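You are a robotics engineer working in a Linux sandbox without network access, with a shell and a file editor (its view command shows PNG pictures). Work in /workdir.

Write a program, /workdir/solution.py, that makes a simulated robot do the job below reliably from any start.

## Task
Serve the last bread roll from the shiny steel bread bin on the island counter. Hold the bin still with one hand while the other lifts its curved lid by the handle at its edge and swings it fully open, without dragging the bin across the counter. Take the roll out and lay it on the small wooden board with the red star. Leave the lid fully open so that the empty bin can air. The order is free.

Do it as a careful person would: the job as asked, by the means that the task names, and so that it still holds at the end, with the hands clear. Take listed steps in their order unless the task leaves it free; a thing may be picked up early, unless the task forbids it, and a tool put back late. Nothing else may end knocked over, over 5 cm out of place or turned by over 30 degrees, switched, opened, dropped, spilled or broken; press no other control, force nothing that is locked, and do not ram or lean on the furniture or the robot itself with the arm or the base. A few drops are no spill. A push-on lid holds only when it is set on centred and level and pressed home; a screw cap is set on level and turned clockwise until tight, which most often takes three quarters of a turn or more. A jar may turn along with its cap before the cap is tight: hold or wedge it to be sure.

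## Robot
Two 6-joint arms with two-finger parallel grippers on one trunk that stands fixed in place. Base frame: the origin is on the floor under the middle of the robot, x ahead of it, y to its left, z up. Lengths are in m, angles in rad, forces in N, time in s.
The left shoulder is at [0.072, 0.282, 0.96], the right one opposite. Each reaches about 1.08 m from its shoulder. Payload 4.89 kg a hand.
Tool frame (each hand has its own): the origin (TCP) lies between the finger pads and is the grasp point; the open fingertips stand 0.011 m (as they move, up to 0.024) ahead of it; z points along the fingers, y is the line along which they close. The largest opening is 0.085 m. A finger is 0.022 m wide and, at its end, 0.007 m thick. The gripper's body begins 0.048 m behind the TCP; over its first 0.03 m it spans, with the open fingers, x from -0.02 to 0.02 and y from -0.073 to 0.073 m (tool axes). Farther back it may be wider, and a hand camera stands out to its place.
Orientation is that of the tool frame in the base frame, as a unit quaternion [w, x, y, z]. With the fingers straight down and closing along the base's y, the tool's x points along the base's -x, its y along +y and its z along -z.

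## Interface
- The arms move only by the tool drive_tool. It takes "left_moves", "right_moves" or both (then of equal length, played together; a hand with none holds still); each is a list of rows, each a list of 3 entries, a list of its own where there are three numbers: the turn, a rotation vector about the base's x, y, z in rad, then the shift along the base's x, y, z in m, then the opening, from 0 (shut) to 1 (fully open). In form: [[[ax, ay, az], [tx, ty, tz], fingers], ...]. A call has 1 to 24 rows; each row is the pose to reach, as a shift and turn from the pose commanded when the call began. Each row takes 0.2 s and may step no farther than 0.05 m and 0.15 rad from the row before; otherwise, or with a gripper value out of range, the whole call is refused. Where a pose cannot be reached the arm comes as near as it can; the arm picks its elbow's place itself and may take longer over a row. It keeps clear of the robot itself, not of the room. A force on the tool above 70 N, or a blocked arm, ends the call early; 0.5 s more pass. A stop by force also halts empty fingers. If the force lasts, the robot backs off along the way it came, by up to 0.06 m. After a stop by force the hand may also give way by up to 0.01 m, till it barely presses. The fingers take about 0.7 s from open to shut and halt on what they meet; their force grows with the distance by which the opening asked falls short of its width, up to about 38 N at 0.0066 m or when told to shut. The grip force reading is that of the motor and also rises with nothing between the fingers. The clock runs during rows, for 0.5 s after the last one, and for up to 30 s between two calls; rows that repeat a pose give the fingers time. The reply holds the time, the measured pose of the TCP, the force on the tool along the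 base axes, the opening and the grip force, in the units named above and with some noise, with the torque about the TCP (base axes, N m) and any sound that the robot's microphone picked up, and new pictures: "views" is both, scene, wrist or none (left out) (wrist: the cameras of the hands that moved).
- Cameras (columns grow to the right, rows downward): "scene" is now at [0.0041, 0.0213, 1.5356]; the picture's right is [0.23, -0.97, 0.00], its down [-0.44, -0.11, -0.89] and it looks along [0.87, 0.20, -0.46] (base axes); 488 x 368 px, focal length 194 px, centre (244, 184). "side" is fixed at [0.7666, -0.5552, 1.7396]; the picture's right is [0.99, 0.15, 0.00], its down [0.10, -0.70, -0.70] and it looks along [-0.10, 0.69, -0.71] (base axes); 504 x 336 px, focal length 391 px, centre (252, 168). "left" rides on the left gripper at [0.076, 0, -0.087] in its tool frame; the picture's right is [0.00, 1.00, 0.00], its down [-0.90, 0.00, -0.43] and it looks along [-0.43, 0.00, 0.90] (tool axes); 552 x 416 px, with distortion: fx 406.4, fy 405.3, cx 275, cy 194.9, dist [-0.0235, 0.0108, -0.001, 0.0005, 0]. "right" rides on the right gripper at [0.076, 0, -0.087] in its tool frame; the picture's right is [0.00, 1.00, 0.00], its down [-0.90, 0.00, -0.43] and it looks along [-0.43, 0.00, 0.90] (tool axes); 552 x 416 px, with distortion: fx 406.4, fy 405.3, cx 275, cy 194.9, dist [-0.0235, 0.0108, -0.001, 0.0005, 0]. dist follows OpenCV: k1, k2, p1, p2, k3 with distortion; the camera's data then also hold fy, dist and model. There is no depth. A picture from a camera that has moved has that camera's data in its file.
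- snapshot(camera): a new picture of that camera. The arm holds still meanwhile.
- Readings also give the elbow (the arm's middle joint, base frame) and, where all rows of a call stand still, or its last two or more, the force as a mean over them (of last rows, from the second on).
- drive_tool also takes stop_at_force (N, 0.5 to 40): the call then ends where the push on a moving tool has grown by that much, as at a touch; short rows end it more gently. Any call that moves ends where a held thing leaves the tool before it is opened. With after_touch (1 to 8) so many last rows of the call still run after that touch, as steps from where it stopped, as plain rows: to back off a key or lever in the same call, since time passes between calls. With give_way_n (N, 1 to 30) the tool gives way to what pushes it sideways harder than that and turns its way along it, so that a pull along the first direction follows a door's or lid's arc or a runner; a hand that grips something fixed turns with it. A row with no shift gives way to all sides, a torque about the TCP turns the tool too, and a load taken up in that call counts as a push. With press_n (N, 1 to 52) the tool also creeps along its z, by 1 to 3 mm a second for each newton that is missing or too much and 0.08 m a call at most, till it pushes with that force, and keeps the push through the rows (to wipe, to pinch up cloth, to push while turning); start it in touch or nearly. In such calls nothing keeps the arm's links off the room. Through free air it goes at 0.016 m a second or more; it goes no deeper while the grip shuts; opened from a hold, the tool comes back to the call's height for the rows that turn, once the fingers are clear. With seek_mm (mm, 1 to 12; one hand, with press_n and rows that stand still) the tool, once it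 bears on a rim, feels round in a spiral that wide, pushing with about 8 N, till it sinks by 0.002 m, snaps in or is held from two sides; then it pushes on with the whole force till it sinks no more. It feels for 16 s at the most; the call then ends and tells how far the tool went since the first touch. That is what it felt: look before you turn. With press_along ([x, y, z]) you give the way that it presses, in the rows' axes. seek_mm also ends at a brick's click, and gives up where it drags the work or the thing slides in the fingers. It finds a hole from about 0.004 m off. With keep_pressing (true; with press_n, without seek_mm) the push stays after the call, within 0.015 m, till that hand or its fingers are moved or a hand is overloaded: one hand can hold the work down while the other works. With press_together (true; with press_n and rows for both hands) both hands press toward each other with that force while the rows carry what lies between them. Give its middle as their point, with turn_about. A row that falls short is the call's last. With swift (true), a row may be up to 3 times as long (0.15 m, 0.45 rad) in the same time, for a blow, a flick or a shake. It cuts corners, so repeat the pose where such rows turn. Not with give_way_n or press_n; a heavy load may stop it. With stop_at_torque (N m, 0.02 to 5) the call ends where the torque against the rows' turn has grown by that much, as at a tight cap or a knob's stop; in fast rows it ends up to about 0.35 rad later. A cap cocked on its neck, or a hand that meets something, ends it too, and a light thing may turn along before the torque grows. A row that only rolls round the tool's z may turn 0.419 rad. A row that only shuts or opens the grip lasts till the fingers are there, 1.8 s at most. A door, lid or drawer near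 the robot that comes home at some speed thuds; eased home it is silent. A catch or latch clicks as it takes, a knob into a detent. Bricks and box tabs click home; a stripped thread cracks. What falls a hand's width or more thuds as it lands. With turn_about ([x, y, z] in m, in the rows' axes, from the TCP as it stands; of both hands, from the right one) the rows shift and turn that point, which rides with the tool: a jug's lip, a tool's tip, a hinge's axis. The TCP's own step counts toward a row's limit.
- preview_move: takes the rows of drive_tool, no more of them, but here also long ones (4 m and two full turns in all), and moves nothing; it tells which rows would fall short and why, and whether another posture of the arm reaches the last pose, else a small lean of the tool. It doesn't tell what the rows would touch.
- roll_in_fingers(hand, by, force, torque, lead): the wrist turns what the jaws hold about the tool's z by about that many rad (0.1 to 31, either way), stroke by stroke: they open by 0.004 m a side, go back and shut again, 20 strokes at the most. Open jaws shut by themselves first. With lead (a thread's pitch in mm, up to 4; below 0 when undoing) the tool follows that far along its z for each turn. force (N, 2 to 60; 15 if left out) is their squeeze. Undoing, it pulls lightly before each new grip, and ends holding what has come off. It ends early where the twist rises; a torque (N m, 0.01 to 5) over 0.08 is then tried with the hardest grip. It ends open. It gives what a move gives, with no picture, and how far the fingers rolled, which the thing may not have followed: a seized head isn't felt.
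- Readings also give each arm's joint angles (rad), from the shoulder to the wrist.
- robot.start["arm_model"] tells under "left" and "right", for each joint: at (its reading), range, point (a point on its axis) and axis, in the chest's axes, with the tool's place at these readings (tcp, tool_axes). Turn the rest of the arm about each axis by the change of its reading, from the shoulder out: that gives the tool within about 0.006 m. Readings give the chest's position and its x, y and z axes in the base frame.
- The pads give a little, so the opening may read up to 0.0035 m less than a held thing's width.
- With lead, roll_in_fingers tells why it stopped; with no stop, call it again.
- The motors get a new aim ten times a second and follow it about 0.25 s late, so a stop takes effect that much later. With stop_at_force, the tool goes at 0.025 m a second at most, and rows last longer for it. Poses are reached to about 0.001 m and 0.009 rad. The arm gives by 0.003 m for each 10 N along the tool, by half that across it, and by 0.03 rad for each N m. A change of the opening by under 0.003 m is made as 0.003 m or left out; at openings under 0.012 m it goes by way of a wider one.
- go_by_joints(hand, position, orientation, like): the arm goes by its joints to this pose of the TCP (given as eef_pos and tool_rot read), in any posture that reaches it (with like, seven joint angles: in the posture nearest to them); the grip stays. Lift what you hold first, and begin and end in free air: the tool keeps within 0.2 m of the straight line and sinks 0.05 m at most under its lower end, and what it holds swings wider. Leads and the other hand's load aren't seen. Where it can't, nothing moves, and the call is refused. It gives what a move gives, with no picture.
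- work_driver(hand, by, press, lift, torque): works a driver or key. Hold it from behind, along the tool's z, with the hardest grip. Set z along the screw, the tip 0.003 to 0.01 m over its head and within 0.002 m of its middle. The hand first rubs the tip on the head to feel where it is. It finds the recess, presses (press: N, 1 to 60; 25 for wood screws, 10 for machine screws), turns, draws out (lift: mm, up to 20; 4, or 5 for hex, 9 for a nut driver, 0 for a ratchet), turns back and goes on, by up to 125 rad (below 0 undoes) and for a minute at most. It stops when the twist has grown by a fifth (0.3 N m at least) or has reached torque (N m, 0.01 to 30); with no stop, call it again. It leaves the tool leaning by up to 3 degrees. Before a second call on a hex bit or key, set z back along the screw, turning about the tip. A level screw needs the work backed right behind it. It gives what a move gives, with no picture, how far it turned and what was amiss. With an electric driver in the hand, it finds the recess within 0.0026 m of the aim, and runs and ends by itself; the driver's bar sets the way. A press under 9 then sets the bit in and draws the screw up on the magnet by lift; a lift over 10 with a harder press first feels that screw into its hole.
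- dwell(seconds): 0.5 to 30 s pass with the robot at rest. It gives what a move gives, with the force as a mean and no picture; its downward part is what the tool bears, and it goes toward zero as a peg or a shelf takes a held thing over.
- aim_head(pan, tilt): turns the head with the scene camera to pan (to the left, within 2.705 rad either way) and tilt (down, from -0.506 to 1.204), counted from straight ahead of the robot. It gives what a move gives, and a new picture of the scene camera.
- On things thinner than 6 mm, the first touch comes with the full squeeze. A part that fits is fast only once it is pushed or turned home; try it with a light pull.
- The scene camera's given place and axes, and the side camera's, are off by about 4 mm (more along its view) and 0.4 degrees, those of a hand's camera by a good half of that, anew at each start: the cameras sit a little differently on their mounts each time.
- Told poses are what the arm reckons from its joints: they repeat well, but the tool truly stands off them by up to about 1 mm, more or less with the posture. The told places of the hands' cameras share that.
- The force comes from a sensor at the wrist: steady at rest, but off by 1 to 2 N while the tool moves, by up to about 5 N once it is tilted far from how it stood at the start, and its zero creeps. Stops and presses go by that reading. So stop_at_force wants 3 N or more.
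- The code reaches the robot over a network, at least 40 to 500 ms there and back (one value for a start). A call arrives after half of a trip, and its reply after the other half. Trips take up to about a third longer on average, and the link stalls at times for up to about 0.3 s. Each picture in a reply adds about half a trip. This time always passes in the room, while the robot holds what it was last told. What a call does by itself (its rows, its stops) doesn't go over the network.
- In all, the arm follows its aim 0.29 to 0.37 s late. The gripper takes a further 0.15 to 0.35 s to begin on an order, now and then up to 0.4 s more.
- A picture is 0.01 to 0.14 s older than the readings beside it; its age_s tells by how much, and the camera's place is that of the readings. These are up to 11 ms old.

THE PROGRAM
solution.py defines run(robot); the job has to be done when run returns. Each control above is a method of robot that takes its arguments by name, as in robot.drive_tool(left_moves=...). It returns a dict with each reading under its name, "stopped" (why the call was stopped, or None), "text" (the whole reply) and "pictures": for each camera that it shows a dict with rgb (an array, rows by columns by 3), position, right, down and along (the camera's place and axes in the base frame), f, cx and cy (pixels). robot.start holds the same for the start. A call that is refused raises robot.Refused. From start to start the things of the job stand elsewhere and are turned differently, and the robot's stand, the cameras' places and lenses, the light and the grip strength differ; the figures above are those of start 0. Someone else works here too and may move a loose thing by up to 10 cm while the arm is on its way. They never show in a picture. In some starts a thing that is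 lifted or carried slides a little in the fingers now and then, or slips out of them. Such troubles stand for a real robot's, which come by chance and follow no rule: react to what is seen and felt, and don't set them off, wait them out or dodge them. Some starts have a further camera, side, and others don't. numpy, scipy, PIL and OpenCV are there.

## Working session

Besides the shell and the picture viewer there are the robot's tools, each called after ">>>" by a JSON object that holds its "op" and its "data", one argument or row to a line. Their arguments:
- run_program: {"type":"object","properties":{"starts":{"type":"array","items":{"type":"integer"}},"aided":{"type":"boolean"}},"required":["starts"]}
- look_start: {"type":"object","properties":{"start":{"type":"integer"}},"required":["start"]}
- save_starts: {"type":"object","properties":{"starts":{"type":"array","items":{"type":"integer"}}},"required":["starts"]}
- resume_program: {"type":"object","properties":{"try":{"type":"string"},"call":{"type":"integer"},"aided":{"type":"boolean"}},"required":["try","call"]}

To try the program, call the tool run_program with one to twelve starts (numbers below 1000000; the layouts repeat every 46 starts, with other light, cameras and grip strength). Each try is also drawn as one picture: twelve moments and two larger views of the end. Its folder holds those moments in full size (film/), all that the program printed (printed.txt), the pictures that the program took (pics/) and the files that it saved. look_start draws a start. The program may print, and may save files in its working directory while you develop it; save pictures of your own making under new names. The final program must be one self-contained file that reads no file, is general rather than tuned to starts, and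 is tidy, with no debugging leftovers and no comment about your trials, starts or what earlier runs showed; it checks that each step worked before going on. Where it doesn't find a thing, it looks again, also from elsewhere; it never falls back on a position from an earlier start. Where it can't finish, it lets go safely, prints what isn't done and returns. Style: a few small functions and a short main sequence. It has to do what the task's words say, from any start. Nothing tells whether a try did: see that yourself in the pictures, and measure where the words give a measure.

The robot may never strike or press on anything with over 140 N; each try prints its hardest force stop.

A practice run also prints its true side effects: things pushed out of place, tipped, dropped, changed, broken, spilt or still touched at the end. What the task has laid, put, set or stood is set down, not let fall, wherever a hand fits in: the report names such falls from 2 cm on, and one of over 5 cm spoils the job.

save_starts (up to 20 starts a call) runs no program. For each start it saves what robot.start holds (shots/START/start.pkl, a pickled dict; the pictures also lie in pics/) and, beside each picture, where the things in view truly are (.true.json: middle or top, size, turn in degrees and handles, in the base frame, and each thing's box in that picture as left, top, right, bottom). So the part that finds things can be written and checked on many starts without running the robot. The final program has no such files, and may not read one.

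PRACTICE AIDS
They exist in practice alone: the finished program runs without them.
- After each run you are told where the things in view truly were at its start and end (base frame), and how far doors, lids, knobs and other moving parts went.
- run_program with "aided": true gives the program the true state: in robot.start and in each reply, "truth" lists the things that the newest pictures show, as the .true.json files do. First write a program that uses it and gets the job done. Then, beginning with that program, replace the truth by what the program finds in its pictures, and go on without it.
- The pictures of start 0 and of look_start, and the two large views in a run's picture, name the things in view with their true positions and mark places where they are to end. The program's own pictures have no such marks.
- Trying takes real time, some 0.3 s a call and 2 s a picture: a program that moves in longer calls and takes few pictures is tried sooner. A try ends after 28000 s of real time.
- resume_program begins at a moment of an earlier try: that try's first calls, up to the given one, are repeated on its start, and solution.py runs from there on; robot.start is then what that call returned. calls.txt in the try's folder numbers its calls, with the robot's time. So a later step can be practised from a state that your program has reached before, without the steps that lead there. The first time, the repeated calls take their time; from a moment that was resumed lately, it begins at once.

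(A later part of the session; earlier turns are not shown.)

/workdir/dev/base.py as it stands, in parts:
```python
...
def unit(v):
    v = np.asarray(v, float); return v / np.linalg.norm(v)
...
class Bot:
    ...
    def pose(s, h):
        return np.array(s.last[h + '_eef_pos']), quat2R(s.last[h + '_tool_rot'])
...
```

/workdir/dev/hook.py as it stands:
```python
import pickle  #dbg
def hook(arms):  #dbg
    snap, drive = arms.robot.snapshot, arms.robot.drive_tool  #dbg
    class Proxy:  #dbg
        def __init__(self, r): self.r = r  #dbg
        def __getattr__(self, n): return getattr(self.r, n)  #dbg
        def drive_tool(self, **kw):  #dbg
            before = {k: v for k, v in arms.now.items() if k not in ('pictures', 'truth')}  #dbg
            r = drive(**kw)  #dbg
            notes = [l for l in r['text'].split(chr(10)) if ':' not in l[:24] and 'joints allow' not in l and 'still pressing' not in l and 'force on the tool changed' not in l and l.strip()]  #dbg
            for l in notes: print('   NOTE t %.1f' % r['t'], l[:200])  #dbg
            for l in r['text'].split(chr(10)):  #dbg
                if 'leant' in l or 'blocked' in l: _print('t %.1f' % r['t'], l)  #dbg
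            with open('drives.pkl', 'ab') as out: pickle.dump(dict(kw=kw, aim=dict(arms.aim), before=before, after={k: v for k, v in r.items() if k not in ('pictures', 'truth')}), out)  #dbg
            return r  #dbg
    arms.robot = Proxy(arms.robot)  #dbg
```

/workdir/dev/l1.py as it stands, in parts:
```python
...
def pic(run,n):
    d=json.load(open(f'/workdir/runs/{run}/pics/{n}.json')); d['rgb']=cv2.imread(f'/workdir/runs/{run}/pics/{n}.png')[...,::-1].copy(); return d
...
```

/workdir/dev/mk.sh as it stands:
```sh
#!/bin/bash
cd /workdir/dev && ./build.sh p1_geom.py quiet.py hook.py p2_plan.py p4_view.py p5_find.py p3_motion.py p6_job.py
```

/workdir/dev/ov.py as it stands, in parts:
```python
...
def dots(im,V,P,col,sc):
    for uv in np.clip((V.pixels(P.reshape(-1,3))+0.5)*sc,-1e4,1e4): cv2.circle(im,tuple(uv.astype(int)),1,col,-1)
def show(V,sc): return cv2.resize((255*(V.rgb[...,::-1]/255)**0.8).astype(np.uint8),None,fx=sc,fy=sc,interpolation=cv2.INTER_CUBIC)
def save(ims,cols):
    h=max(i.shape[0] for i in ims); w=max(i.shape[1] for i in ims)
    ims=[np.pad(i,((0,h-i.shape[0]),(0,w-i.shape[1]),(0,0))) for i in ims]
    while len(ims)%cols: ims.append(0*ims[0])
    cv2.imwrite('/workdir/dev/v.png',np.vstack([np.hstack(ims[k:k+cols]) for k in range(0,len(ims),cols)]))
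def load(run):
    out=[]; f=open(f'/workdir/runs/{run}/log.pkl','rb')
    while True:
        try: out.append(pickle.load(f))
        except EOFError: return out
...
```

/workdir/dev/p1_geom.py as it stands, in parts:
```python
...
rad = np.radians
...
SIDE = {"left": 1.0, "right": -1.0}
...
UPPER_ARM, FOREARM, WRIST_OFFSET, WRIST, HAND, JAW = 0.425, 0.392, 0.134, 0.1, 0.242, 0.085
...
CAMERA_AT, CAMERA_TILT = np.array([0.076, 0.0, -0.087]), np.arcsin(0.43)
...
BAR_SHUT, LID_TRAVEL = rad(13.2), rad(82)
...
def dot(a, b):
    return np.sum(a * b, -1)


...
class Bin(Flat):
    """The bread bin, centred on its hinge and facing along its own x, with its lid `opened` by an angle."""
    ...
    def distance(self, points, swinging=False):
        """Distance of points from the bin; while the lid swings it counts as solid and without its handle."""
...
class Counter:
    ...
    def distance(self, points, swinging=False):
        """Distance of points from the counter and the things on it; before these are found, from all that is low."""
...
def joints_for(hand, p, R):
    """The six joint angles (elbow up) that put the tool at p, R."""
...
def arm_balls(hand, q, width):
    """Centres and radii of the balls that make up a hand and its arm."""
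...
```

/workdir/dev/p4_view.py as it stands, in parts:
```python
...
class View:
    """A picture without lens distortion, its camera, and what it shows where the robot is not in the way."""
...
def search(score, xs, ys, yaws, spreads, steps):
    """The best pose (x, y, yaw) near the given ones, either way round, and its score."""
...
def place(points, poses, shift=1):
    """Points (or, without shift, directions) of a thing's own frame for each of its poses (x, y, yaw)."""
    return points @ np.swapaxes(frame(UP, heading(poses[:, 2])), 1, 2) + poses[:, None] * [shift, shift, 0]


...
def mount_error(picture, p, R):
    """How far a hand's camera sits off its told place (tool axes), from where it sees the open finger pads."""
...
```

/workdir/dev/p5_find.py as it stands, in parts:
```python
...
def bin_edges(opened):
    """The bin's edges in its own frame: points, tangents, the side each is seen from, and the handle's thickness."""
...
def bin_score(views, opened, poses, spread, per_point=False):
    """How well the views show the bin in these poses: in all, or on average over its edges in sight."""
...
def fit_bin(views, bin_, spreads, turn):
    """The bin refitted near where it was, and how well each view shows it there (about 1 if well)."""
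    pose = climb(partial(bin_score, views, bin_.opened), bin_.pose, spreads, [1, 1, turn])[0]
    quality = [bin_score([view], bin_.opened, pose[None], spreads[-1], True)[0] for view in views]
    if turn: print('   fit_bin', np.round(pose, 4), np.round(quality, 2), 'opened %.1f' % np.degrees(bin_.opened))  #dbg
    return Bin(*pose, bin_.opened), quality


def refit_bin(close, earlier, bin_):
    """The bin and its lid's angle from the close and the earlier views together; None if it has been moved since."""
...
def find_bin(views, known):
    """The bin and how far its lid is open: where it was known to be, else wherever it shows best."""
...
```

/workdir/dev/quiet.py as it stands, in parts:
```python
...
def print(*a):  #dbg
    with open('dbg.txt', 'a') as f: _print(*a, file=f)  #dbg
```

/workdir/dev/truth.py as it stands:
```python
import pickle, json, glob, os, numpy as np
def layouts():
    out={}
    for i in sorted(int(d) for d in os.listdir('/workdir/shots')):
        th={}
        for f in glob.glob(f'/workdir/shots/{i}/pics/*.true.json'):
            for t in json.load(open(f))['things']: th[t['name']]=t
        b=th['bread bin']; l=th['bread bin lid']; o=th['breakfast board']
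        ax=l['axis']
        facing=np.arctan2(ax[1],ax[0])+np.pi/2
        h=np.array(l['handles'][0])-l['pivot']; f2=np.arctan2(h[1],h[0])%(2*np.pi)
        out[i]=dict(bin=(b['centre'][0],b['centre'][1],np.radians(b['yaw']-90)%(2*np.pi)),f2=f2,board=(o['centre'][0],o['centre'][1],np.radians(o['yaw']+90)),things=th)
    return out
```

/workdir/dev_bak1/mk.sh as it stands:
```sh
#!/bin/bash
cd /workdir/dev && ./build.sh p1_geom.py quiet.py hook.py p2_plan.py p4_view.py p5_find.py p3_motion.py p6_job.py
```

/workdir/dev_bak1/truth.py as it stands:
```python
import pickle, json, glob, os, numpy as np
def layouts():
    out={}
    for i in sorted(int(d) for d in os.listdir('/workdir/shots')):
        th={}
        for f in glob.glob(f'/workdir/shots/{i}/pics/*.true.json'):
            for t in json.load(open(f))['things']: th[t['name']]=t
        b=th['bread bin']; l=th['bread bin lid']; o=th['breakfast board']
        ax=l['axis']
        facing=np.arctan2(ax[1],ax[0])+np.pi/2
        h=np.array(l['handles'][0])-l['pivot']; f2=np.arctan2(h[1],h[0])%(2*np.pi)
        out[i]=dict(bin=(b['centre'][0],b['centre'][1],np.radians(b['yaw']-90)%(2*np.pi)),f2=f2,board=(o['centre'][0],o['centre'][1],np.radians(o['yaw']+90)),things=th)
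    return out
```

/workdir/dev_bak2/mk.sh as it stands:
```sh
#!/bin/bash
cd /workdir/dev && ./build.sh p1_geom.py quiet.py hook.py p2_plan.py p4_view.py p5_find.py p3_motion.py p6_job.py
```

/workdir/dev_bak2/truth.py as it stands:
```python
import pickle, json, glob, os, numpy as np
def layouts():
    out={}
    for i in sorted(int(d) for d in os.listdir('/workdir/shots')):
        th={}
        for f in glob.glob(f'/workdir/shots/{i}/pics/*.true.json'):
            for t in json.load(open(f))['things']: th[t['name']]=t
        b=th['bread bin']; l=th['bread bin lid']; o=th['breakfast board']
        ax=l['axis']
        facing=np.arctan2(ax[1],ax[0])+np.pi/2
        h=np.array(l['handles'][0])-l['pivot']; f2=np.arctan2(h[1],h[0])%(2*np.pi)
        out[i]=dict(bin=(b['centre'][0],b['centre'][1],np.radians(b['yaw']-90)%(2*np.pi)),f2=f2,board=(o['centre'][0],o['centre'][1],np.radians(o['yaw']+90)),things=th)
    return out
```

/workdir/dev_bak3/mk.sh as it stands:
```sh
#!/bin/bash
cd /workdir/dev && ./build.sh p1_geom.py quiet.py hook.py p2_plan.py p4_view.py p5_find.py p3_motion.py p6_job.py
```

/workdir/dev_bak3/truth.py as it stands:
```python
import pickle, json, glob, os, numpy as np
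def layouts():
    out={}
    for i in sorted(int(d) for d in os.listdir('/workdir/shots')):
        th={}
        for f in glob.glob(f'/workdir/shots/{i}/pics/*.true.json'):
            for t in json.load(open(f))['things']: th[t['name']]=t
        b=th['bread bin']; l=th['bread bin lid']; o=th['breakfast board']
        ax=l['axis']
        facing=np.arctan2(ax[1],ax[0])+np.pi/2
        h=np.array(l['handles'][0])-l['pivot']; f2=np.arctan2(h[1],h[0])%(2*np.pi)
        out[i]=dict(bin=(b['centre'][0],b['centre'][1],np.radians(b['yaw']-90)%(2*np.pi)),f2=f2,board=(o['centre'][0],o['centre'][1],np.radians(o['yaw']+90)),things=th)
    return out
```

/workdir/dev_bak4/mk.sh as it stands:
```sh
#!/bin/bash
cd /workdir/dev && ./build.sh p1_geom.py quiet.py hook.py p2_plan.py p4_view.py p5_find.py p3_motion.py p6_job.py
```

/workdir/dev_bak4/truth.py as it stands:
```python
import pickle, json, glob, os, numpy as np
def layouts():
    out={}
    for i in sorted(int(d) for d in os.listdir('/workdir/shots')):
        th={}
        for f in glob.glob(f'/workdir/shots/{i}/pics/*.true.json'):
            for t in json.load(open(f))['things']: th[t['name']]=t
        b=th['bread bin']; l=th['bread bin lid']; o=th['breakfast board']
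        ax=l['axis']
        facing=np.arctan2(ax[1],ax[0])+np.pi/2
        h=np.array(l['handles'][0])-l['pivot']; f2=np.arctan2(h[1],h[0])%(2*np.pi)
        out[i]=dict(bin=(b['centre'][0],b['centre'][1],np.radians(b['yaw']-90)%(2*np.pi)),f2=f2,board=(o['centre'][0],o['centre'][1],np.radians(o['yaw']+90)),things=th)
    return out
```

```bash
cd /workdir/dev && cat > g3.py <<'E'
# least model gap of the picking hand to the true bin, from logged joint angles
import sys, glob, pickle, re
from p2_plan import *
from truth import layouts
LAY=layouts()
for d in sorted(glob.glob(f'../runs/{sys.argv[1]}_start*')):
    i=int(re.search(r'start(\d+)',d).group(1))%46; b=Bin(*LAY[i]['bin'],LID_TRAVEL); f=open(d+'/drives.pkl','rb'); D=[]
    while True:
        try: D.append(pickle.load(f))
        except EOFError: break
    best=[(1,0),(1,0)]; picking=False
    for x in D:
        for h in SIDE:
            if h+'_moves' not in x['kw']: continue
            a=x['after']; w=x['kw'][h+'_moves'][-1][2]*JAW
            if w<0.04 or not any(y['kw'].get('press_n') for y in D if y['after']['t']<a['t']-30): continue
            c,r=arm_balls(h,np.delete(a[h+'_joint angles'],2),min(a[h+'_gripper_width'],JAW)); g=b.distance(c)-r
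            best=[min(best[0],(g[12:-15].min(),12+g[12:-15].argmin())),min(best[1],(g[-15:].min(),0))]
    print(i,d[-5:],'hand %.0f (ball %d) links %.0f'%(1000*best[0][0],best[0][1],1000*best[1][0]))
E
python3 g3.py 054; python3 g3.py 053; grep -h "   carry left" ../runs/054_start69{22,43}/dbg.txt
```

```text
9 t6909 hand 8 (ball 35) links 45
10 t6910 hand 14 (ball 35) links 113
13 t6913 hand 14 (ball 39) links 124
14 t6914 hand 10 (ball 40) links 30
21 t6921 hand 10 (ball 35) links 48
22 t6922 hand 5 (ball 40) links 26
25 t6925 hand 12 (ball 39) links 58
30 t6930 hand 9 (ball 35) links 55
31 t6931 hand 12 (ball 40) links 48
38 t6938 hand 11 (ball 39) links 55
43 t6943 hand 10 (ball 35) links 26
45 t6945 hand 9 (ball 35) links 38
1 t5291 hand 11 (ball 36) links 118
13 t5303 hand 11 (ball 39) links 121
22 t5312 hand 9 (ball 39) links 20
   carry left [1.71 0.02 1.11] z [ 0.47 -0.06 -0.88] x [-0.88  0.11 -0.47]
   carry left [1.71 0.02 1.11] z [ 0.47 -0.06 -0.88] x [-0.88  0.11 -0.47]
   carry left [1.35 0.03 1.11] z [ 0.71  0.44 -0.56] x [0.4  0.4  0.82]
   carry left [1.35 0.03 1.11] z [ 0.71  0.44 -0.56] x [0.4  0.4  0.82]
```

```bash
cd /workdir/dev && FINAL=1 ./mk.sh && cp ../solution.py final_v3.py && cd .. && grep -nE "open\(|pickle|truth|print\(|dbg|#dev" solution.py; awk 'length>120' solution.py | wc -l; ls runs | grep -E "start92[0-9][0-9]$" | wc -l
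```

```text
1041 ../solution.py
1038:        print("Done: the roll lies on the board and the lid is fully open.")
1040:        print(f"Could not {left_to_do}: {reason}")
0
1
```

>>> {"op": "run_program", "data": {
  "starts": [9200,9202,9203,9204,9205,9206,9207,9208,9211,9212,9215,9216]
}}

```text
start 9200: the program ran to its end; ended at 164 s after 82 calls; force stops 0; side effects: none; picture: runs/055_start9200/film.png
truly, at the start (base frame, m): bread bin middle [0.91, 0.2, 1.029], turned -90.0 degrees; bread bin lid middle [0.835, 0.2, 1.06], turned to -0.0 degrees (shut 0.0, open 82.0); breakfast board middle [0.894, -0.078, 0.956], turned 99.0 degrees
truly, at the end (base frame, m): bread bin middle [0.91, 0.2, 1.029], turned -90.0 degrees; bread bin lid middle [0.979, 0.2, 1.065], turned to 82.0 degrees (shut 0.0, open 82.0); bread roll middle [0.9, -0.073, 0.982]; breakfast board middle [0.894, -0.078, 0.956], turned 99.0 degrees; apple middle [0.793, -0.33, 0.988], turned 90.0 degrees
truly, parts that move: bread bin lid turns from 0 (shut) to 82 (open) degrees: -0 at the start, -0 to 82 on the way, 82 at the end; tin cupboard top drawer slides from 0 (shut) to 225 (open) mm: 0 at the start, 0 to 0 on the way, 0 at the end
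Done: the roll lies on the board and the lid is fully open.

start 9202: the program ran to its end; ended at 207 s after 104 calls; force stops 0; side effects: none; picture: runs/055_start9202/film.png
truly, at the start (base frame, m): bread bin middle [0.895, 0.178, 1.029], turned -90.0 degrees; bread bin lid middle [0.82, 0.178, 1.06], turned to -0.0 degrees (shut 0.0, open 82.0); breakfast board middle [0.944, -0.079, 0.956], turned 80.0 degrees
truly, at the end (base frame, m): bread bin middle [0.895, 0.178, 1.029], turned -90.0 degrees; bread bin lid middle [0.964, 0.178, 1.065], turned to 82.0 degrees (shut 0.0, open 82.0); bread roll middle [0.928, -0.076, 0.982]; breakfast board middle [0.944, -0.079, 0.956], turned 80.0 degrees
truly, parts that move: bread bin lid turns from 0 (shut) to 82 (open) degrees: -0 at the start, -0 to 82 on the way, 82 at the end; tin cupboard top drawer slides from 0 (shut) to 225 (open) mm: 0 at the start, 0 to 0 on the way, 0 at the end
Done: the roll lies on the board and the lid is fully open.

start 9203: the program ran to its end; ended at 161 s after 77 calls; force stops 0; side effects: none; picture: runs/055_start9203/film.png
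truly, at the start (base frame, m): bread bin middle [0.874, 0.211, 1.029], turned -99.0 degrees; bread bin lid middle [0.8, 0.223, 1.06], turned to -0.0 degrees (shut 0.0, open 82.0); breakfast board middle [0.836, -0.11, 0.956], turned -87.0 degrees
truly, at the end (base frame, m): bread bin middle [0.874, 0.211, 1.029], turned -99.0 degrees; bread bin lid middle [0.942, 0.2, 1.065], turned to 82.0 degrees (shut 0.0, open 82.0); bread roll middle [0.839, -0.113, 0.982]; breakfast board middle [0.836, -0.11, 0.956], turned -87.0 degrees
truly, parts that move: bread bin lid turns from 0 (shut) to 82 (open) degrees: -0 at the start, -0 to 82 on the way, 82 at the end; tin cupboard top drawer slides from 0 (shut) to 225 (open) mm: 0 at the start, 0 to 0 on the way, 0 at the end
Done: the roll lies on the board and the lid is fully open.

start 9204: the program ran to its end; ended at 180 s after 80 calls; force stops 0; side effects: none; picture: runs/055_start9204/film.png
truly, at the start (base frame, m): bread bin middle [0.812, 0.205, 1.029], turned -147.0 degrees; bread bin lid middle [0.771, 0.268, 1.06], turned to -0.0 degrees (shut 0.0, open 82.0); breakfast board middle [0.676, -0.176, 0.956], turned -98.0 degrees
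truly, at the end (base frame, m): bread bin middle [0.812, 0.205, 1.029], turned -147.0 degrees; bread bin lid middle [0.849, 0.147, 1.065], turned to 82.0 degrees (shut 0.0, open 82.0); bread roll middle [0.683, -0.175, 0.982]; breakfast board middle [0.676, -0.176, 0.956], turned -98.0 degrees
truly, parts that move: bread bin lid turns from 0 (shut) to 82 (open) degrees: -0 at the start, -0 to 82 on the way, 82 at the end; tin cupboard top drawer slides from 0 (shut) to 225 (open) mm: 0 at the start, 0 to 0 on the way, 0 at the end; salad cupboard top drawer slides from 0 (shut) to 225 (open) mm: 0 at the start, 0 to 0 on the way, 0 at the end
Done: the roll lies on the board and the lid is fully open.

start 9205: the program ran to its end; ended at 176 s after 86 calls; force stops 0; side effects: none; picture: runs/055_start9205/film.png
truly, at the start (base frame, m): bread bin middle [0.823, 0.164, 1.029], turned -29.0 degrees; bread bin lid middle [0.787, 0.098, 1.06], turned to -0.0 degrees (shut 0.0, open 82.0); breakfast board middle [0.906, -0.174, 0.956], turned -72.0 degrees
truly, at the end (base frame, m): bread bin middle [0.823, 0.164, 1.029], turned -29.0 degrees; bread bin lid middle [0.856, 0.224, 1.065], turned to 82.0 degrees (shut 0.0, open 82.0); bread roll middle [0.906, -0.176, 0.982]; breakfast board middle [0.906, -0.174, 0.956], turned -72.0 degrees
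truly, parts that move: bread bin lid turns from 0 (shut) to 82 (open) degrees: -0 at the start, -0 to 82 on the way, 82 at the end; tin cupboard top drawer slides from 0 (shut) to 225 (open) mm: 0 at the start, 0 to 0 on the way, 0 at the end
Done: the roll lies on the board and the lid is fully open.

start 9206: the program ran to its end; ended at 181 s after 78 calls; force stops 0; side effects: none; picture: runs/055_start9206/film.png
truly, at the start (base frame, m): bread bin middle [0.96, 0.15, 1.029], turned -90.0 degrees; bread bin lid middle [0.885, 0.15, 1.06], turned to -0.0 degrees (shut 0.0, open 82.0); breakfast board middle [0.849, -0.088, 0.956], turned -88.0 degrees
truly, at the end (base frame, m): bread bin middle [0.96, 0.15, 1.029], turned -90.0 degrees; bread bin lid middle [1.029, 0.15, 1.065], turned to 82.0 degrees (shut 0.0, open 82.0); bread roll middle [0.85, -0.082, 0.982]; breakfast board middle [0.849, -0.088, 0.956], turned -88.0 degrees
truly, parts that move: bread bin lid turns from 0 (shut) to 82 (open) degrees: -0 at the start, -0 to 82 on the way, 82 at the end; tin cupboard top drawer slides from 0 (shut) to 225 (open) mm: 0 at the start, 0 to 0 on the way, 0 at the end
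Done: the roll lies on the board and the lid is fully open.

start 9207: the program ran to its end; ended at 166 s after 78 calls; force stops 0; side effects: none; picture: runs/055_start9207/film.png
truly, at the start (base frame, m): bread bin middle [0.91, 0.15, 1.029], turned -90.0 degrees; bread bin lid middle [0.835, 0.15, 1.06], turned to -0.0 degrees (shut 0.0, open 82.0); breakfast board middle [0.82, -0.133, 0.956], turned 71.0 degrees
truly, at the end (base frame, m): bread bin middle [0.91, 0.15, 1.029], turned -90.0 degrees; bread bin lid middle [0.979, 0.15, 1.065], turned to 82.0 degrees (shut 0.0, open 82.0); bread roll middle [0.821, -0.134, 0.982]; breakfast board middle [0.82, -0.133, 0.956], turned 71.0 degrees
truly, parts that move: bread bin lid turns from 0 (shut) to 82 (open) degrees: -0 at the start, -0 to 82 on the way, 82 at the end; tin cupboard top drawer slides from 0 (shut) to 225 (open) mm: 0 at the start, 0 to 0 on the way, 0 at the end; salad cupboard top drawer slides from 0 (shut) to 225 (open) mm: 0 at the start, 0 to 0 on the way, 0 at the end
Done: the roll lies on the board and the lid is fully open.

start 9208: the program ran to its end; ended at 154 s after 77 calls; force stops 0; side effects: none; picture: runs/055_start9208/film.png
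truly, at the start (base frame, m): bread bin middle [0.908, 0.232, 1.029], turned -109.0 degrees; bread bin lid middle [0.837, 0.257, 1.06], turned to -0.0 degrees (shut 0.0, open 82.0); breakfast board middle [0.86, -0.046, 0.956], turned 80.0 degrees
truly, at the end (base frame, m): bread bin middle [0.908, 0.232, 1.029], turned -109.0 degrees; bread bin lid middle [0.973, 0.209, 1.065], turned to 82.0 degrees (shut 0.0, open 82.0); bread roll middle [0.863, -0.044, 0.982]; breakfast board middle [0.86, -0.046, 0.956], turned 80.0 degrees; apple middle [0.793, -0.33, 0.988], turned 90.0 degrees
truly, parts that move: bread bin lid turns from 0 (shut) to 82 (open) degrees: -0 at the start, -0 to 82 on the way, 82 at the end; tin cupboard top drawer slides from 0 (shut) to 225 (open) mm: 0 at the start, 0 to 0 on the way, 0 at the end
Done: the roll lies on the board and the lid is fully open.

start 9211: the program ran to its end; ended at 193 s after 79 calls; force stops 0; side effects: none; picture: runs/055_start9211/film.png
truly, at the start (base frame, m): bread bin middle [0.824, 0.273, 1.029], turned -82.0 degrees; bread bin lid middle [0.75, 0.263, 1.06], turned to -0.0 degrees (shut 0.0, open 82.0); breakfast board middle [0.674, -0.069, 0.956], turned -98.0 degrees
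truly, at the end (base frame, m): bread bin middle [0.824, 0.273, 1.029], turned -82.0 degrees; bread bin lid middle [0.892, 0.283, 1.065], turned to 82.0 degrees (shut 0.0, open 82.0); bread roll middle [0.674, -0.074, 0.982]; breakfast board middle [0.674, -0.069, 0.956], turned -98.0 degrees; apple middle [0.743, -0.33, 0.988], turned 90.0 degrees; apple middle [0.813, -0.289, 0.988], turned 140.0 degrees; fruit bowl middle [0.79, -0.33, 0.993], turned 90.0 degrees
truly, parts that move: bread bin lid turns from 0 (shut) to 82 (open) degrees: -0 at the start, -0 to 82 on the way, 82 at the end; tin cupboard top drawer slides from 0 (shut) to 225 (open) mm: 0 at the start, 0 to 0 on the way, 0 at the end
Done: the roll lies on the board and the lid is fully open.

start 9212: the program ran to its end; ended at 166 s after 82 calls; force stops 0; side effects: none; picture: runs/055_start9212/film.png
truly, at the start (base frame, m): bread bin middle [0.827, 0.204, 1.029], turned -166.0 degrees; bread bin lid middle [0.809, 0.277, 1.06], turned to -0.0 degrees (shut 0.0, open 82.0); breakfast board middle [0.776, -0.052, 0.956], turned 81.0 degrees
truly, at the end (base frame, m): bread bin middle [0.827, 0.204, 1.029], turned -166.0 degrees; bread bin lid middle [0.844, 0.137, 1.065], turned to 82.0 degrees (shut 0.0, open 82.0); bread roll middle [0.779, -0.048, 0.982]; breakfast board middle [0.776, -0.052, 0.956], turned 81.0 degrees; apple middle [0.743, -0.33, 0.988], turned 90.0 degrees; apple middle [0.813, -0.289, 0.988], turned 140.0 degrees; fruit bowl middle [0.79, -0.33, 0.993], turned 90.0 degrees
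truly, parts that move: bread bin lid turns from 0 (shut) to 82 (open) degrees: -0 at the start, -0 to 82 on the way, 82 at the end; tin cupboard top drawer slides from 0 (shut) to 225 (open) mm: 0 at the start, 0 to 0 on the way, 0 at the end
Done: the roll lies on the board and the lid is fully open.

start 9215: the program ran to its end; ended at 182 s after 84 calls; force stops 0; side effects: none; picture: runs/055_start9215/film.png
truly, at the start (base frame, m): bread bin middle [0.825, 0.3, 1.029], turned -122.0 degrees; bread bin lid middle [0.762, 0.34, 1.06], turned to -0.0 degrees (shut 0.0, open 82.0); breakfast board middle [0.818, -0.012, 0.956], turned 115.0 degrees
truly, at the end (base frame, m): bread bin middle [0.825, 0.3, 1.029], turned -122.0 degrees; bread bin lid middle [0.883, 0.263, 1.065], turned to 82.0 degrees (shut 0.0, open 82.0); bread roll middle [0.818, -0.01, 0.982]; breakfast board middle [0.818, -0.012, 0.956], turned 115.0 degrees; apple middle [0.793, -0.33, 0.988], turned 90.0 degrees
truly, parts that move: bread bin lid turns from 0 (shut) to 82 (open) degrees: -0 at the start, -0 to 82 on the way, 82 at the end; tin cupboard top drawer slides from 0 (shut) to 225 (open) mm: 0 at the start, 0 to 0 on the way, 0 at the end
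Done: the roll lies on the board and the lid is fully open.

start 9216: the program ran to its end; ended at 181 s after 79 calls; force stops 0; side effects: none; picture: runs/055_start9216/film.png
truly, at the start (base frame, m): bread bin middle [0.86, 0.15, 1.029], turned -90.0 degrees; bread bin lid middle [0.785, 0.15, 1.06], turned to -0.0 degrees (shut 0.0, open 82.0); breakfast board middle [0.814, -0.093, 0.956], turned 97.0 degrees
truly, at the end (base frame, m): bread bin middle [0.86, 0.15, 1.029], turned -90.0 degrees; bread bin lid middle [0.929, 0.15, 1.065], turned to 82.0 degrees (shut 0.0, open 82.0); bread roll middle [0.816, -0.089, 0.982]; breakfast board middle [0.814, -0.093, 0.956], turned 97.0 degrees
truly, parts that move: bread bin lid turns from 0 (shut) to 82 (open) degrees: -0 at the start, -0 to 82 on the way, 82 at the end; tin cupboard top drawer slides from 0 (shut) to 225 (open) mm: 0 at the start, 0 to 0 on the way, 0 at the end
Done: the roll lies on the board and the lid is fully open.
```

```bash
cd /workdir; cmp solution.py dev/final_v3.py && echo same; ls runs | grep -E "start92[0-9][0-9]$" | grep -v ^055; ls runs | grep -E "start(13[0-9]{3})$"; awk '{printf "%s:%s ", $1, substr($4,1,2)}' runs/055_start9202/calls.txt; echo; ls runs/055_start9202/pics/*.png | xargs -n1 basename | tr '\n' ' '; python3 -c "print(13800%46)"
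```

```text
same
017_start9217
1:dr 2:dr 3:sn 4:sn 5:sn 6:sn 7:dr 8:dr 9:sn 10:sn 11:dr 12:dr 13:sn 14:sn 15:sn 16:sn 17:dr 18:dr 19:sn 20:sn 21:dr 22:dr 23:sn 24:sn 25:sn 26:sn 27:dr 28:dr 29:sn 30:sn 31:dr 32:dw 33:dr 34:dw 35:dr 36:dw 37:dr 38:dw 39:dr 40:dr 41:dr 42:dr 43:dr 44:dr 45:dr 46:dr 47:dr 48:dr 49:dr 50:dr 51:dr 52:dr 53:dr 54:dr 55:dr 56:dr 57:dr 58:dr 59:dr 60:sn 61:sn 62:sn 63:sn 64:dr 65:dr 66:sn 67:dr 68:dr 69:dr 70:sn 71:dr 72:dr 73:dr 74:dr 75:dr 76:dw 77:dr 78:dr 79:dr 80:dw 81:sn 82:sn 83:sn 84:sn 85:dr 86:dw 87:dr 88:dr 89:dw 90:dr 91:dr 92:dr 93:dr 94:sn 95:sn 96:sn 97:sn 98:dr 99:sn 100:dr 101:sn 102:sn 103:sn 104:sn 
000_left.png 000_right.png 000_scene.png 000_side.png 004_left.png 005_right.png 006_scene.png 007_side.png 011_right.png 012_left.png 016_left.png 017_right.png 018_scene.png 019_side.png 023_right.png 024_left.png 028_left.png 029_right.png 030_scene.png 031_side.png 035_right.png 036_left.png 075_left.png 076_right.png 077_scene.png 078_side.png 081_left.png 086_left.png 100_left.png 101_right.png 102_scene.png 103_side.png 115_left.png 116_right.png 117_scene.png 118_side.png 120_right.png 122_left.png 123_right.png 124_scene.png 125_side.png 0
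```

View /workdir/runs/055_start9202/film.png

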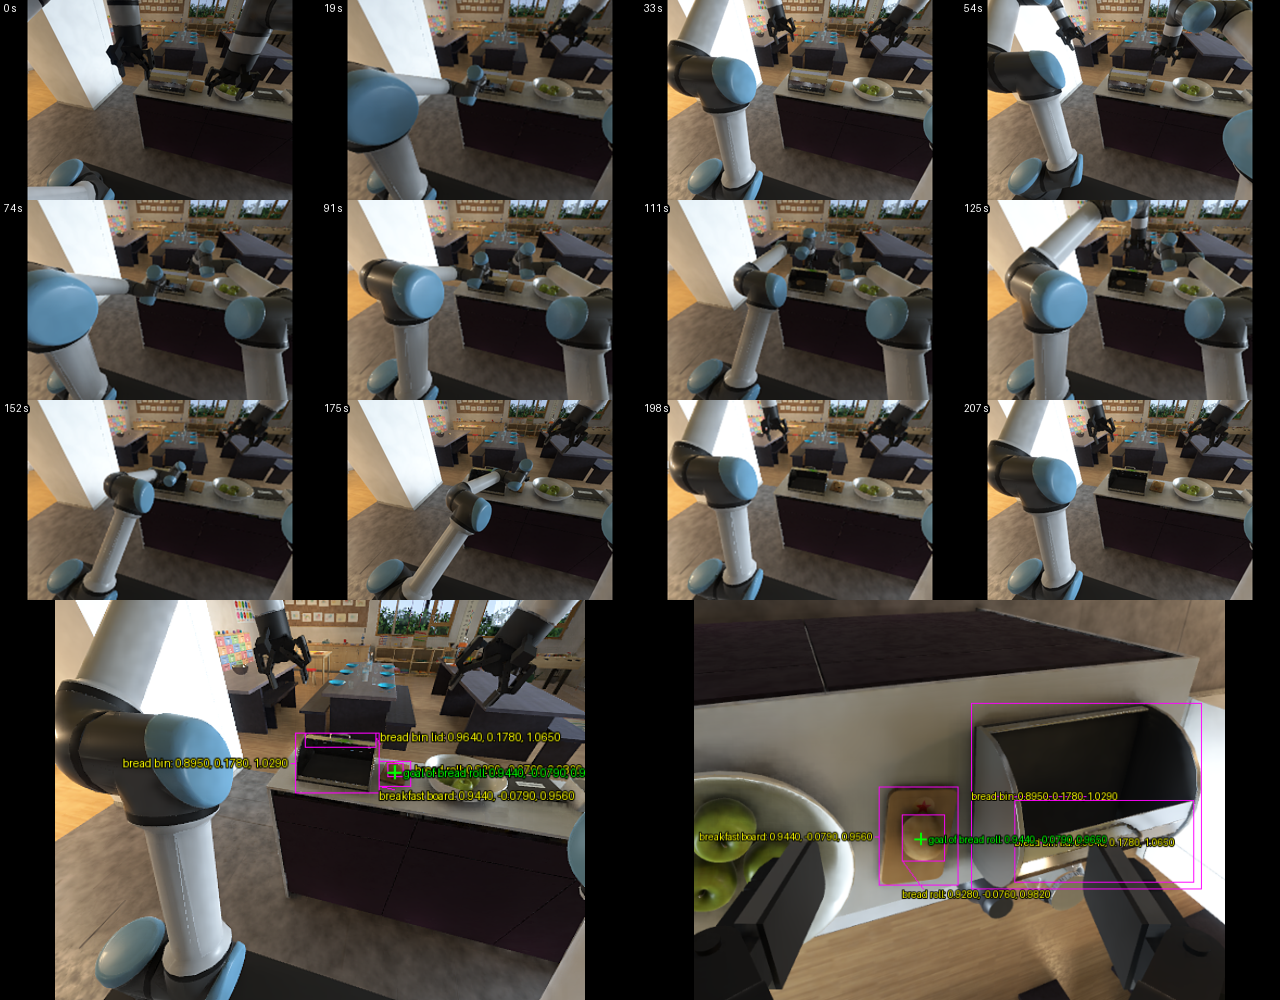

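```bash
cd /workdir/dev && cat > k6.py <<'E'
import sys,glob,os
from l1 import *
from truth import layouts
np.set_printoptions(precision=4,suppress=True)
run=sys.argv[1]; true=Bin(*layouts()[int(run.split('start')[1])%46]['bin']); print('true',true.pose)
def tool_of(p):
    R=np.array([p['right'],p['down'],p['along']]).T@np.linalg.inv(np.array([[0,1,0],[-0.9028,0,-0.43],[-0.43,0,0.9028]]).T)
    return np.array(p['position'])-R@CAMERA_AT,R
M={h:mount_error(pic(run,'000_'+h),*tool_of(pic(run,'000_'+h))) for h in SIDE}; print(M)
def views(names,widths):
    ps=[pic(run,n) for n in names]; hs=[n[4:] for n in names]; T=[tool_of(p) for p in ps]
    balls=[arm_balls(h,joints_for(h,*t),w) for h,t,w in zip(hs,T,widths)]
    return [View(p,t[1]@M[h],balls) for p,t,h in zip(ps,T,hs)]
ims=[]
for sv,cl in ((('004_left','005_right'),('011_right','012_left')),(('016_left','017_right'),('023_right','024_left')),(('028_left','029_right'),('035_right','036_left'))):
    s=views(sv,(JAW,JAW)); c=views(cl,(0,0.026)); b,q=fit_bin(s,true,(0.003,0.002),6)
    print('survey',b.pose,np.round(q,2),'each',[fit_bin([v],true,(0.003,0.002),6)[0].pose for v in s])
    r,q=fit_bin(c+s,b,(0.002,0.0015),0); print('  refit',r.pose,np.round(q,2),'| close alone',[(x[0].pose,np.round(x[1],2)) for x in [fit_bin([v],b,(0.003,0.0015),0) for v in c]])
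    if not ims:
        for v in s+c:
            im=show(v,1); P,T,F,_=bin_edges(0.0); P=place(P,r.pose[None])[0]; F=place(F,r.pose[None],0)[0]
            dots(im,v,P[dot(F,unit(v.eye-P))>0.1],(0,0,255),1); ims.append(im)
save(ims,2)
E
python3 k6.py 055_start9202
```

```text
true [0.895  0.178  3.1416]
{'left': array([-0.0002, -0.0003, -0.0012]), 'right': array([ 0.0008,  0.0017, -0.0048])}
survey [0.896  0.176  3.1396] [0.87 0.97] each [array([0.8943, 0.177 , 3.1416]), array([0.897 , 0.1757, 3.1336])]
  refit [0.8955 0.1773 3.1396] [0.86 0.6  1.01 0.92] | close alone [(array([0.896 , 0.1785, 3.1396]), array([1.09], dtype=float32)), (array([0.8935, 0.1825, 3.1396]), array([0.73], dtype=float32))]
survey [0.896  0.176  3.1356] [0.87 1.03] each [array([0.8947, 0.177 , 3.1416]), array([0.8967, 0.176 , 3.1356])]
  refit [0.8955 0.1773 3.1356] [0.75 0.61 1.   1.  ] | close alone [(array([0.896 , 0.1785, 3.1356]), array([1.04], dtype=float32)), (array([0.894 , 0.182 , 3.1356]), array([0.73], dtype=float32))]
survey [0.8953 0.178  3.1416] [0.87 0.84] each [array([0.895 , 0.177 , 3.1416]), array([0.898 , 0.1773, 3.1296])]
  refit [0.8953 0.178  3.1416] [0.99 0.65 0.97 0.91] | close alone [(array([0.8963, 0.1785, 3.1416]), array([1.03], dtype=float32)), (array([0.8938, 0.1845, 3.1416]), array([0.7], dtype=float32))]
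```

View /workdir/dev/v.png

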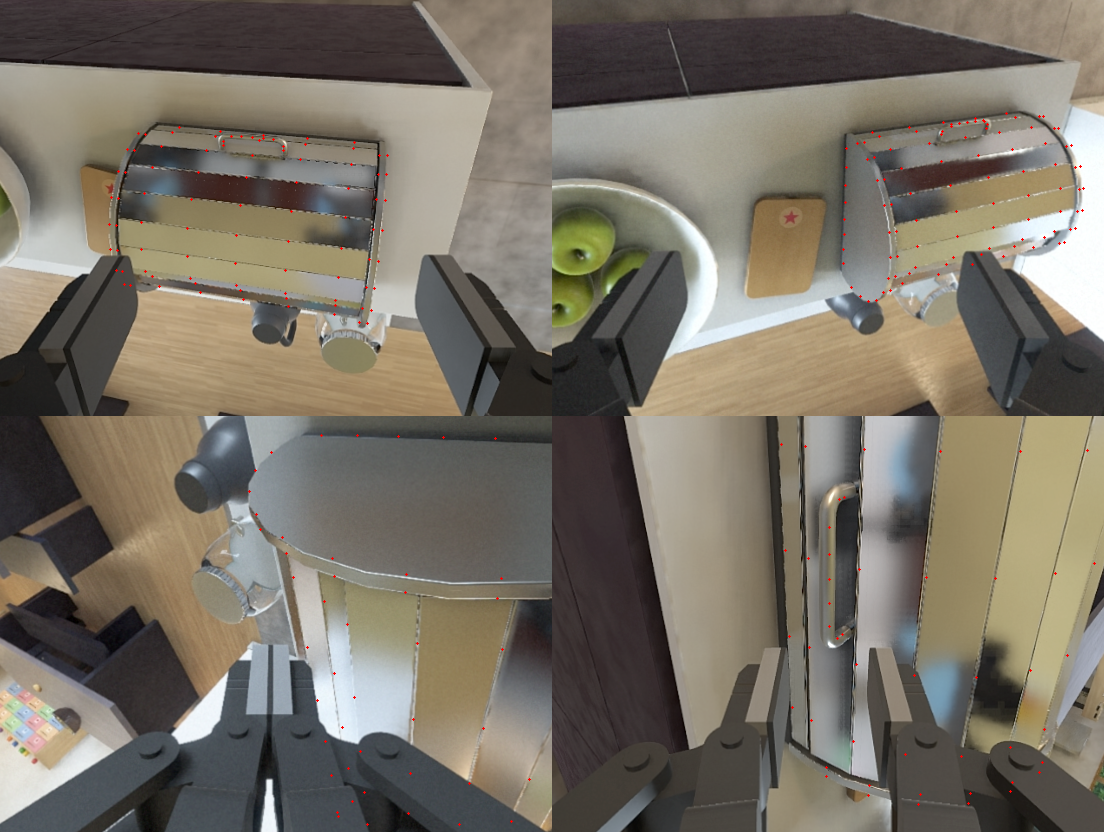

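```bash
cd /workdir/dev && cat > k7.py <<'E'
import sys,builtins
exec(open('k6.py').read().split('ims=[]')[0])
p5_find.print=builtins.print
known=None
for sv,cl in ((('004_left','005_right'),('011_right','012_left')),(('016_left','017_right'),('023_right','024_left')),(('028_left','029_right'),('035_right','036_left'))):
    s=views(sv,(JAW,JAW)); c=views(cl,(0,0.026)); n=int(sv[1][:3])
    balls=[arm_balls(h,joints_for(h,*tool_of(pic(run,x))),JAW) for h,x in zip(SIDE,sv)]
    rest=[View(pic(run,'%03d_%s'%(n+k,cam)),0,balls) for k,cam in ((1,'scene'),(2,'side'))]
    known=find_bin(s+rest,known); print('accepted' if refit_bin(c,s,known) else 'REJECTED')
    a=rad(np.arange(0,86)); print('   edges',np.array([bin_score(s,x,known.pose[None],0.0015)[0] for x in a[:20]]).round())
E
python3 k7.py 055_start9202; cat ../runs/055_start9202/calls.txt | head -32 | tr '\n' ';'
```

```text
true [0.895  0.178  3.1416]
{'left': array([-0.0002, -0.0003, -0.0012]), 'right': array([ 0.0008,  0.0017, -0.0048])}
   lid 0 margin 77 edges alone 0
   fit_bin [0.8957 0.176  3.1416] [0.9  0.95] opened 0.0
   refit [0.8957 0.1773 3.1416] [0.88 0.59 0.99 0.95] opened 0.0
accepted
   edges [222. 197. 167. 151. 147. 142. 132. 126. 128. 129. 125. 115. 124. 137. 158. 185. 191. 168. 142. 131.]
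   lid 0 margin 81 edges alone 0
   fit_bin [0.8957 0.176  3.1356] [0.89 1.01] opened 0.0
   refit [0.8957 0.1773 3.1356] [0.76 0.59 0.98 1.02] opened 0.0
accepted
   edges [228. 205. 174. 158. 153. 149. 138. 131. 131. 132. 130. 122. 132. 146. 166. 192. 195. 175. 150. 139.]
   lid 0 margin 72 edges alone 0
   fit_bin [0.8957 0.178  3.1416] [0.86 0.86] opened 0.0
   refit [0.8952 0.178  3.1416] [0.98 0.66 0.97 0.9 ] opened 0.0
accepted
   edges [184. 167. 144. 130. 124. 119. 112. 113. 117. 120. 117. 115. 119. 124. 128. 142. 152. 136. 115. 112.]
1 2.9 s drive_tool;2 5.4 s drive_tool;3 5.5 s snapshot;4 5.6 s snapshot;5 5.7 s snapshot;6 5.8 s snapshot;7 19.2 s drive_tool;8 23.5 s drive_tool;9 23.6 s snapshot;10 23.7 s snapshot;11 28.8 s drive_tool;12 33.1 s drive_tool;13 33.2 s snapshot;14 33.3 s snapshot;15 33.4 s snapshot;16 33.5 s snapshot;17 40.2 s drive_tool;18 44.5 s drive_tool;19 44.6 s snapshot;20 44.7 s snapshot;21 49.8 s drive_tool;22 53.9 s drive_tool;23 54.0 s snapshot;24 54.1 s snapshot;25 54.2 s snapshot;26 54.3 s snapshot;27 60.6 s drive_tool;28 64.7 s drive_tool;29 64.8 s snapshot;30 64.9 s snapshot;31 68.2 s drive_tool;32 69.2 s dwell;
```

```bash
cd /workdir/dev && ./mk.sh
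```

```text
1089 ../solution.py
```

>>> {"op": "run_program", "data": {
  "starts": [9202,5624,5936]
}}

```text
start 9202: the program ran to its end; ended at 215 s after 109 calls; force stops 0; side effects: none; picture: runs/056_start9202/film.png
truly, at the start (base frame, m): bread bin middle [0.895, 0.178, 1.029], turned -90.0 degrees; bread bin lid middle [0.82, 0.178, 1.06], turned to -0.0 degrees (shut 0.0, open 82.0); breakfast board middle [0.944, -0.079, 0.956], turned 80.0 degrees
truly, at the end (base frame, m): bread bin middle [0.895, 0.178, 1.029], turned -90.0 degrees; bread bin lid middle [0.964, 0.178, 1.065], turned to 82.0 degrees (shut 0.0, open 82.0); bread roll middle [0.928, -0.076, 0.982]; breakfast board middle [0.944, -0.079, 0.956], turned 80.0 degrees
truly, parts that move: bread bin lid turns from 0 (shut) to 82 (open) degrees: -0 at the start, -0 to 82 on the way, 82 at the end; tin cupboard top drawer slides from 0 (shut) to 225 (open) mm: 0 at the start, 0 to 0 on the way, 0 at the end

start 5624: the program ran to its end; ended at 247 s after 119 calls; force stops 0; side effects: none; picture: runs/056_start5624/film.png
truly, at the start (base frame, m): bread bin middle [0.827, 0.204, 1.029], turned -166.0 degrees; bread bin lid middle [0.809, 0.277, 1.06], turned to -0.0 degrees (shut 0.0, open 82.0); breakfast board middle [0.776, -0.052, 0.956], turned 81.0 degrees
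truly, at the end (base frame, m): bread bin middle [0.827, 0.204, 1.029], turned -166.0 degrees; bread bin lid middle [0.843, 0.137, 1.065], turned to 82.0 degrees (shut 0.0, open 82.0); bread roll middle [0.782, -0.051, 0.982]; breakfast board middle [0.776, -0.052, 0.956], turned 81.0 degrees; apple middle [0.743, -0.33, 0.988], turned 90.0 degrees; apple middle [0.813, -0.289, 0.988], turned 140.0 degrees; fruit bowl middle [0.79, -0.33, 0.993], turned 90.0 degrees
truly, parts that move: bread bin lid turns from 0 (shut) to 82 (open) degrees: -0 at the start, -0 to 82 on the way, 82 at the end; tin cupboard top drawer slides from 0 (shut) to 225 (open) mm: 0 at the start, 0 to 0 on the way, 0 at the end

start 5936: the program ran to its end; ended at 191 s after 86 calls; force stops 0; side effects: none; picture: runs/056_start5936/film.png
truly, at the start (base frame, m): bread bin middle [0.895, 0.178, 1.029], turned -90.0 degrees; bread bin lid middle [0.82, 0.179, 1.06], turned to -0.0 degrees (shut 0.0, open 82.0); breakfast board middle [0.944, -0.079, 0.956], turned 80.0 degrees
truly, at the end (base frame, m): bread bin middle [0.895, 0.178, 1.029], turned -90.0 degrees; bread bin lid middle [0.964, 0.178, 1.065], turned to 82.0 degrees (shut 0.0, open 82.0); bread roll middle [0.924, -0.072, 0.982]; breakfast board middle [0.944, -0.079, 0.956], turned 80.0 degrees
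truly, parts that move: bread bin lid turns from 0 (shut) to 82 (open) degrees: -0 at the start, -0 to 82 on the way, 82 at the end; tin cupboard top drawer slides from 0 (shut) to 225 (open) mm: 0 at the start, 0 to 0 on the way, 0 at the end
```

```bash
cd /workdir/dev && cp final_v3.py ../solution.py; for s in 9202 5624 5936; do echo "== $s"; sed '/^LOCATE/,$d' ../runs/056_start$s/dbg.txt | grep -E "mount|lid|fit|OPEN|hold|swing" | cut -c1-130; done; python3 k7.py 056_start9202 2>&1 | head -8
```

```text
== 9202
   mount [ 0.0002 -0.0003 -0.0017] 2.07
   mount [ 0.0007  0.0005 -0.0057] 2.06
   lid 0 margin 76 edges alone 0
   fit_bin [0.896  0.1757 3.1389] [0.84 0.94] opened 0.0
OPEN 0.31802058625732377 right [ 1.    1.57  0.    0.31 -0.63 -1.  ] [ 0.    0.52 -0.52 -1.  ]
   refit [0.896  0.1757 3.1389] [0.34 0.54 0.92 1.02] opened 0.0
   lid 0 margin 72 edges alone 0
   fit_bin [0.896  0.1757 3.1389] [0.84 0.98] opened 0.0
OPEN 0.31802058625732377 right [ 1.    1.57  0.    0.31 -0.63 -1.  ] [ 0.    0.52 -0.52 -1.  ]
   refit [0.8955 0.1752 3.1389] [0.3  0.58 0.96 1.04] opened 0.0
   lid 0 margin 72 edges alone 0
   fit_bin [0.8953 0.1767 3.1429] [0.87 0.8 ] opened 0.0
OPEN 0.31802058625732377 right [ 1.    1.57  0.    0.31 -0.63 -1.  ] [ 0.    0.52 -0.52 -1.  ]
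   refit [0.8955 0.1775 3.1429] [0.68 0.64 0.97 0.85] opened 0.0
   hold [-0.0015  0.0001  0.0016] [ 3.8  1.4 31.2]
   swing 26.7 0.0075 [-2.6, -1.7, -1.7]
   swing 53.9 0.008 [-1.3, 0.2, -3.2]
   swing 79.1 0.008 [-1.5, -0.5, -0.4]
   swing 81.7 0.008 [-2.1, -0.4, 0.4]
   lid 81 margin 16 edges alone 2
   fit_bin [0.8942 0.1765 3.1569] [0.83 0.76] opened 81.7
== 5624
   mount [ 0.0013  0.0007 -0.002 ] 1.85
   mount [ 0.0012 -0.0025 -0.0018] 1.82
   lid 12 margin 10 edges alone 61
   fit_bin [0.8263 0.2077 1.8182] [0.58 1.06] opened 12.0
OPEN 0.18407542203010532 right [ 1.    1.57  0.    0.31  0.84 -1.  ] [ 0.    0.26 -0.26  1.  ]
   refit [0.8265 0.2055 1.8182] [1.03 0.35 0.76 1.06] opened 15.0
   hold [-0.0004 -0.0007 -0.0002] [ 1.2  2.6 31.1]
   lid 0 margin 30 edges alone 0
   fit_bin [0.8265 0.2055 1.8142] [0.94 1.11] opened 0.0
OPEN 0.2881643994140816 right [ 1.    1.57  0.    0.31  0.84 -1.  ] [ 0.    0.52 -0.26  1.  ]
   refit [0.8265 0.2053 1.8142] [1.15 0.7  1.03 1.18] opened 0.0
   hold [-0.0003 -0.0016 -0.0003] [ 4.   1.1 31.1]
   swing 26.9 0.008 [-0.9, 1.9, 1.0]
   swing 53.8 0.0076 [1.0, 1.3, 0.8]
   swing 78.9 0.0076 [-1.0, -0.9, 0.5]
   swing 82.2 0.0076 [-1.9, 0.5, 2.8]
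   lid 82 margin 28 edges alone 82
   fit_bin [0.8265 0.2057 1.8162] [0.88 1.  ] opened 82.0
== 5936
   mount [ 0.0038  0.0008 -0.0025] 1.98
   mount [ 0.0005 -0.0018 -0.0032] 2.09
   lid 0 margin 61 edges alone 0
   fit_bin [0.893  0.1767 3.1349] [0.81 0.95] opened 0.0
OPEN 0.31802058625732377 right [ 1.    1.57  0.    0.31 -0.63 -1.  ] [ 0.    0.52 -0.52 -1.  ]
   refit [0.8932 0.1767 3.1349] [0.74 0.59 0.9  1.03] opened 0.0
   hold [-0.0012 -0.0007 -0.0019] [ 3.8  1.4 32.2]
   swing 26.6 0.0076 [-0.8, 0.9, -4.3]
   swing 53.9 0.0076 [-0.7, -1.9, -2.0]
   swing 78.9 0.0079 [-0.3, -1.9, -1.1]
   swing 82.6 0.0076 [-0.3, -1.3, -0.9]
   lid 82 margin 49 edges alone 1
   fit_bin [0.8932 0.1757 3.1349] [0.71 1.05] opened 82.0
true [0.895  0.178  3.1416]
{'left': array([-0.0002, -0.0003, -0.0012]), 'right': array([ 0.0008,  0.0017, -0.0048])}
   lid 0 margin 78 edges alone 0
   fit_bin [0.8957 0.176  3.1376] [0.88 0.96] opened 0.0
   refit [0.8957 0.1768 3.1376] [0.59 0.57 0.98 1.01] opened 0.0
accepted
   edges [221. 204. 174. 155. 149. 144. 133. 126. 128. 129. 129. 122. 129. 141. 159. 183. 190. 173. 151. 138.]
   lid 0 margin 77 edges alone 0
```

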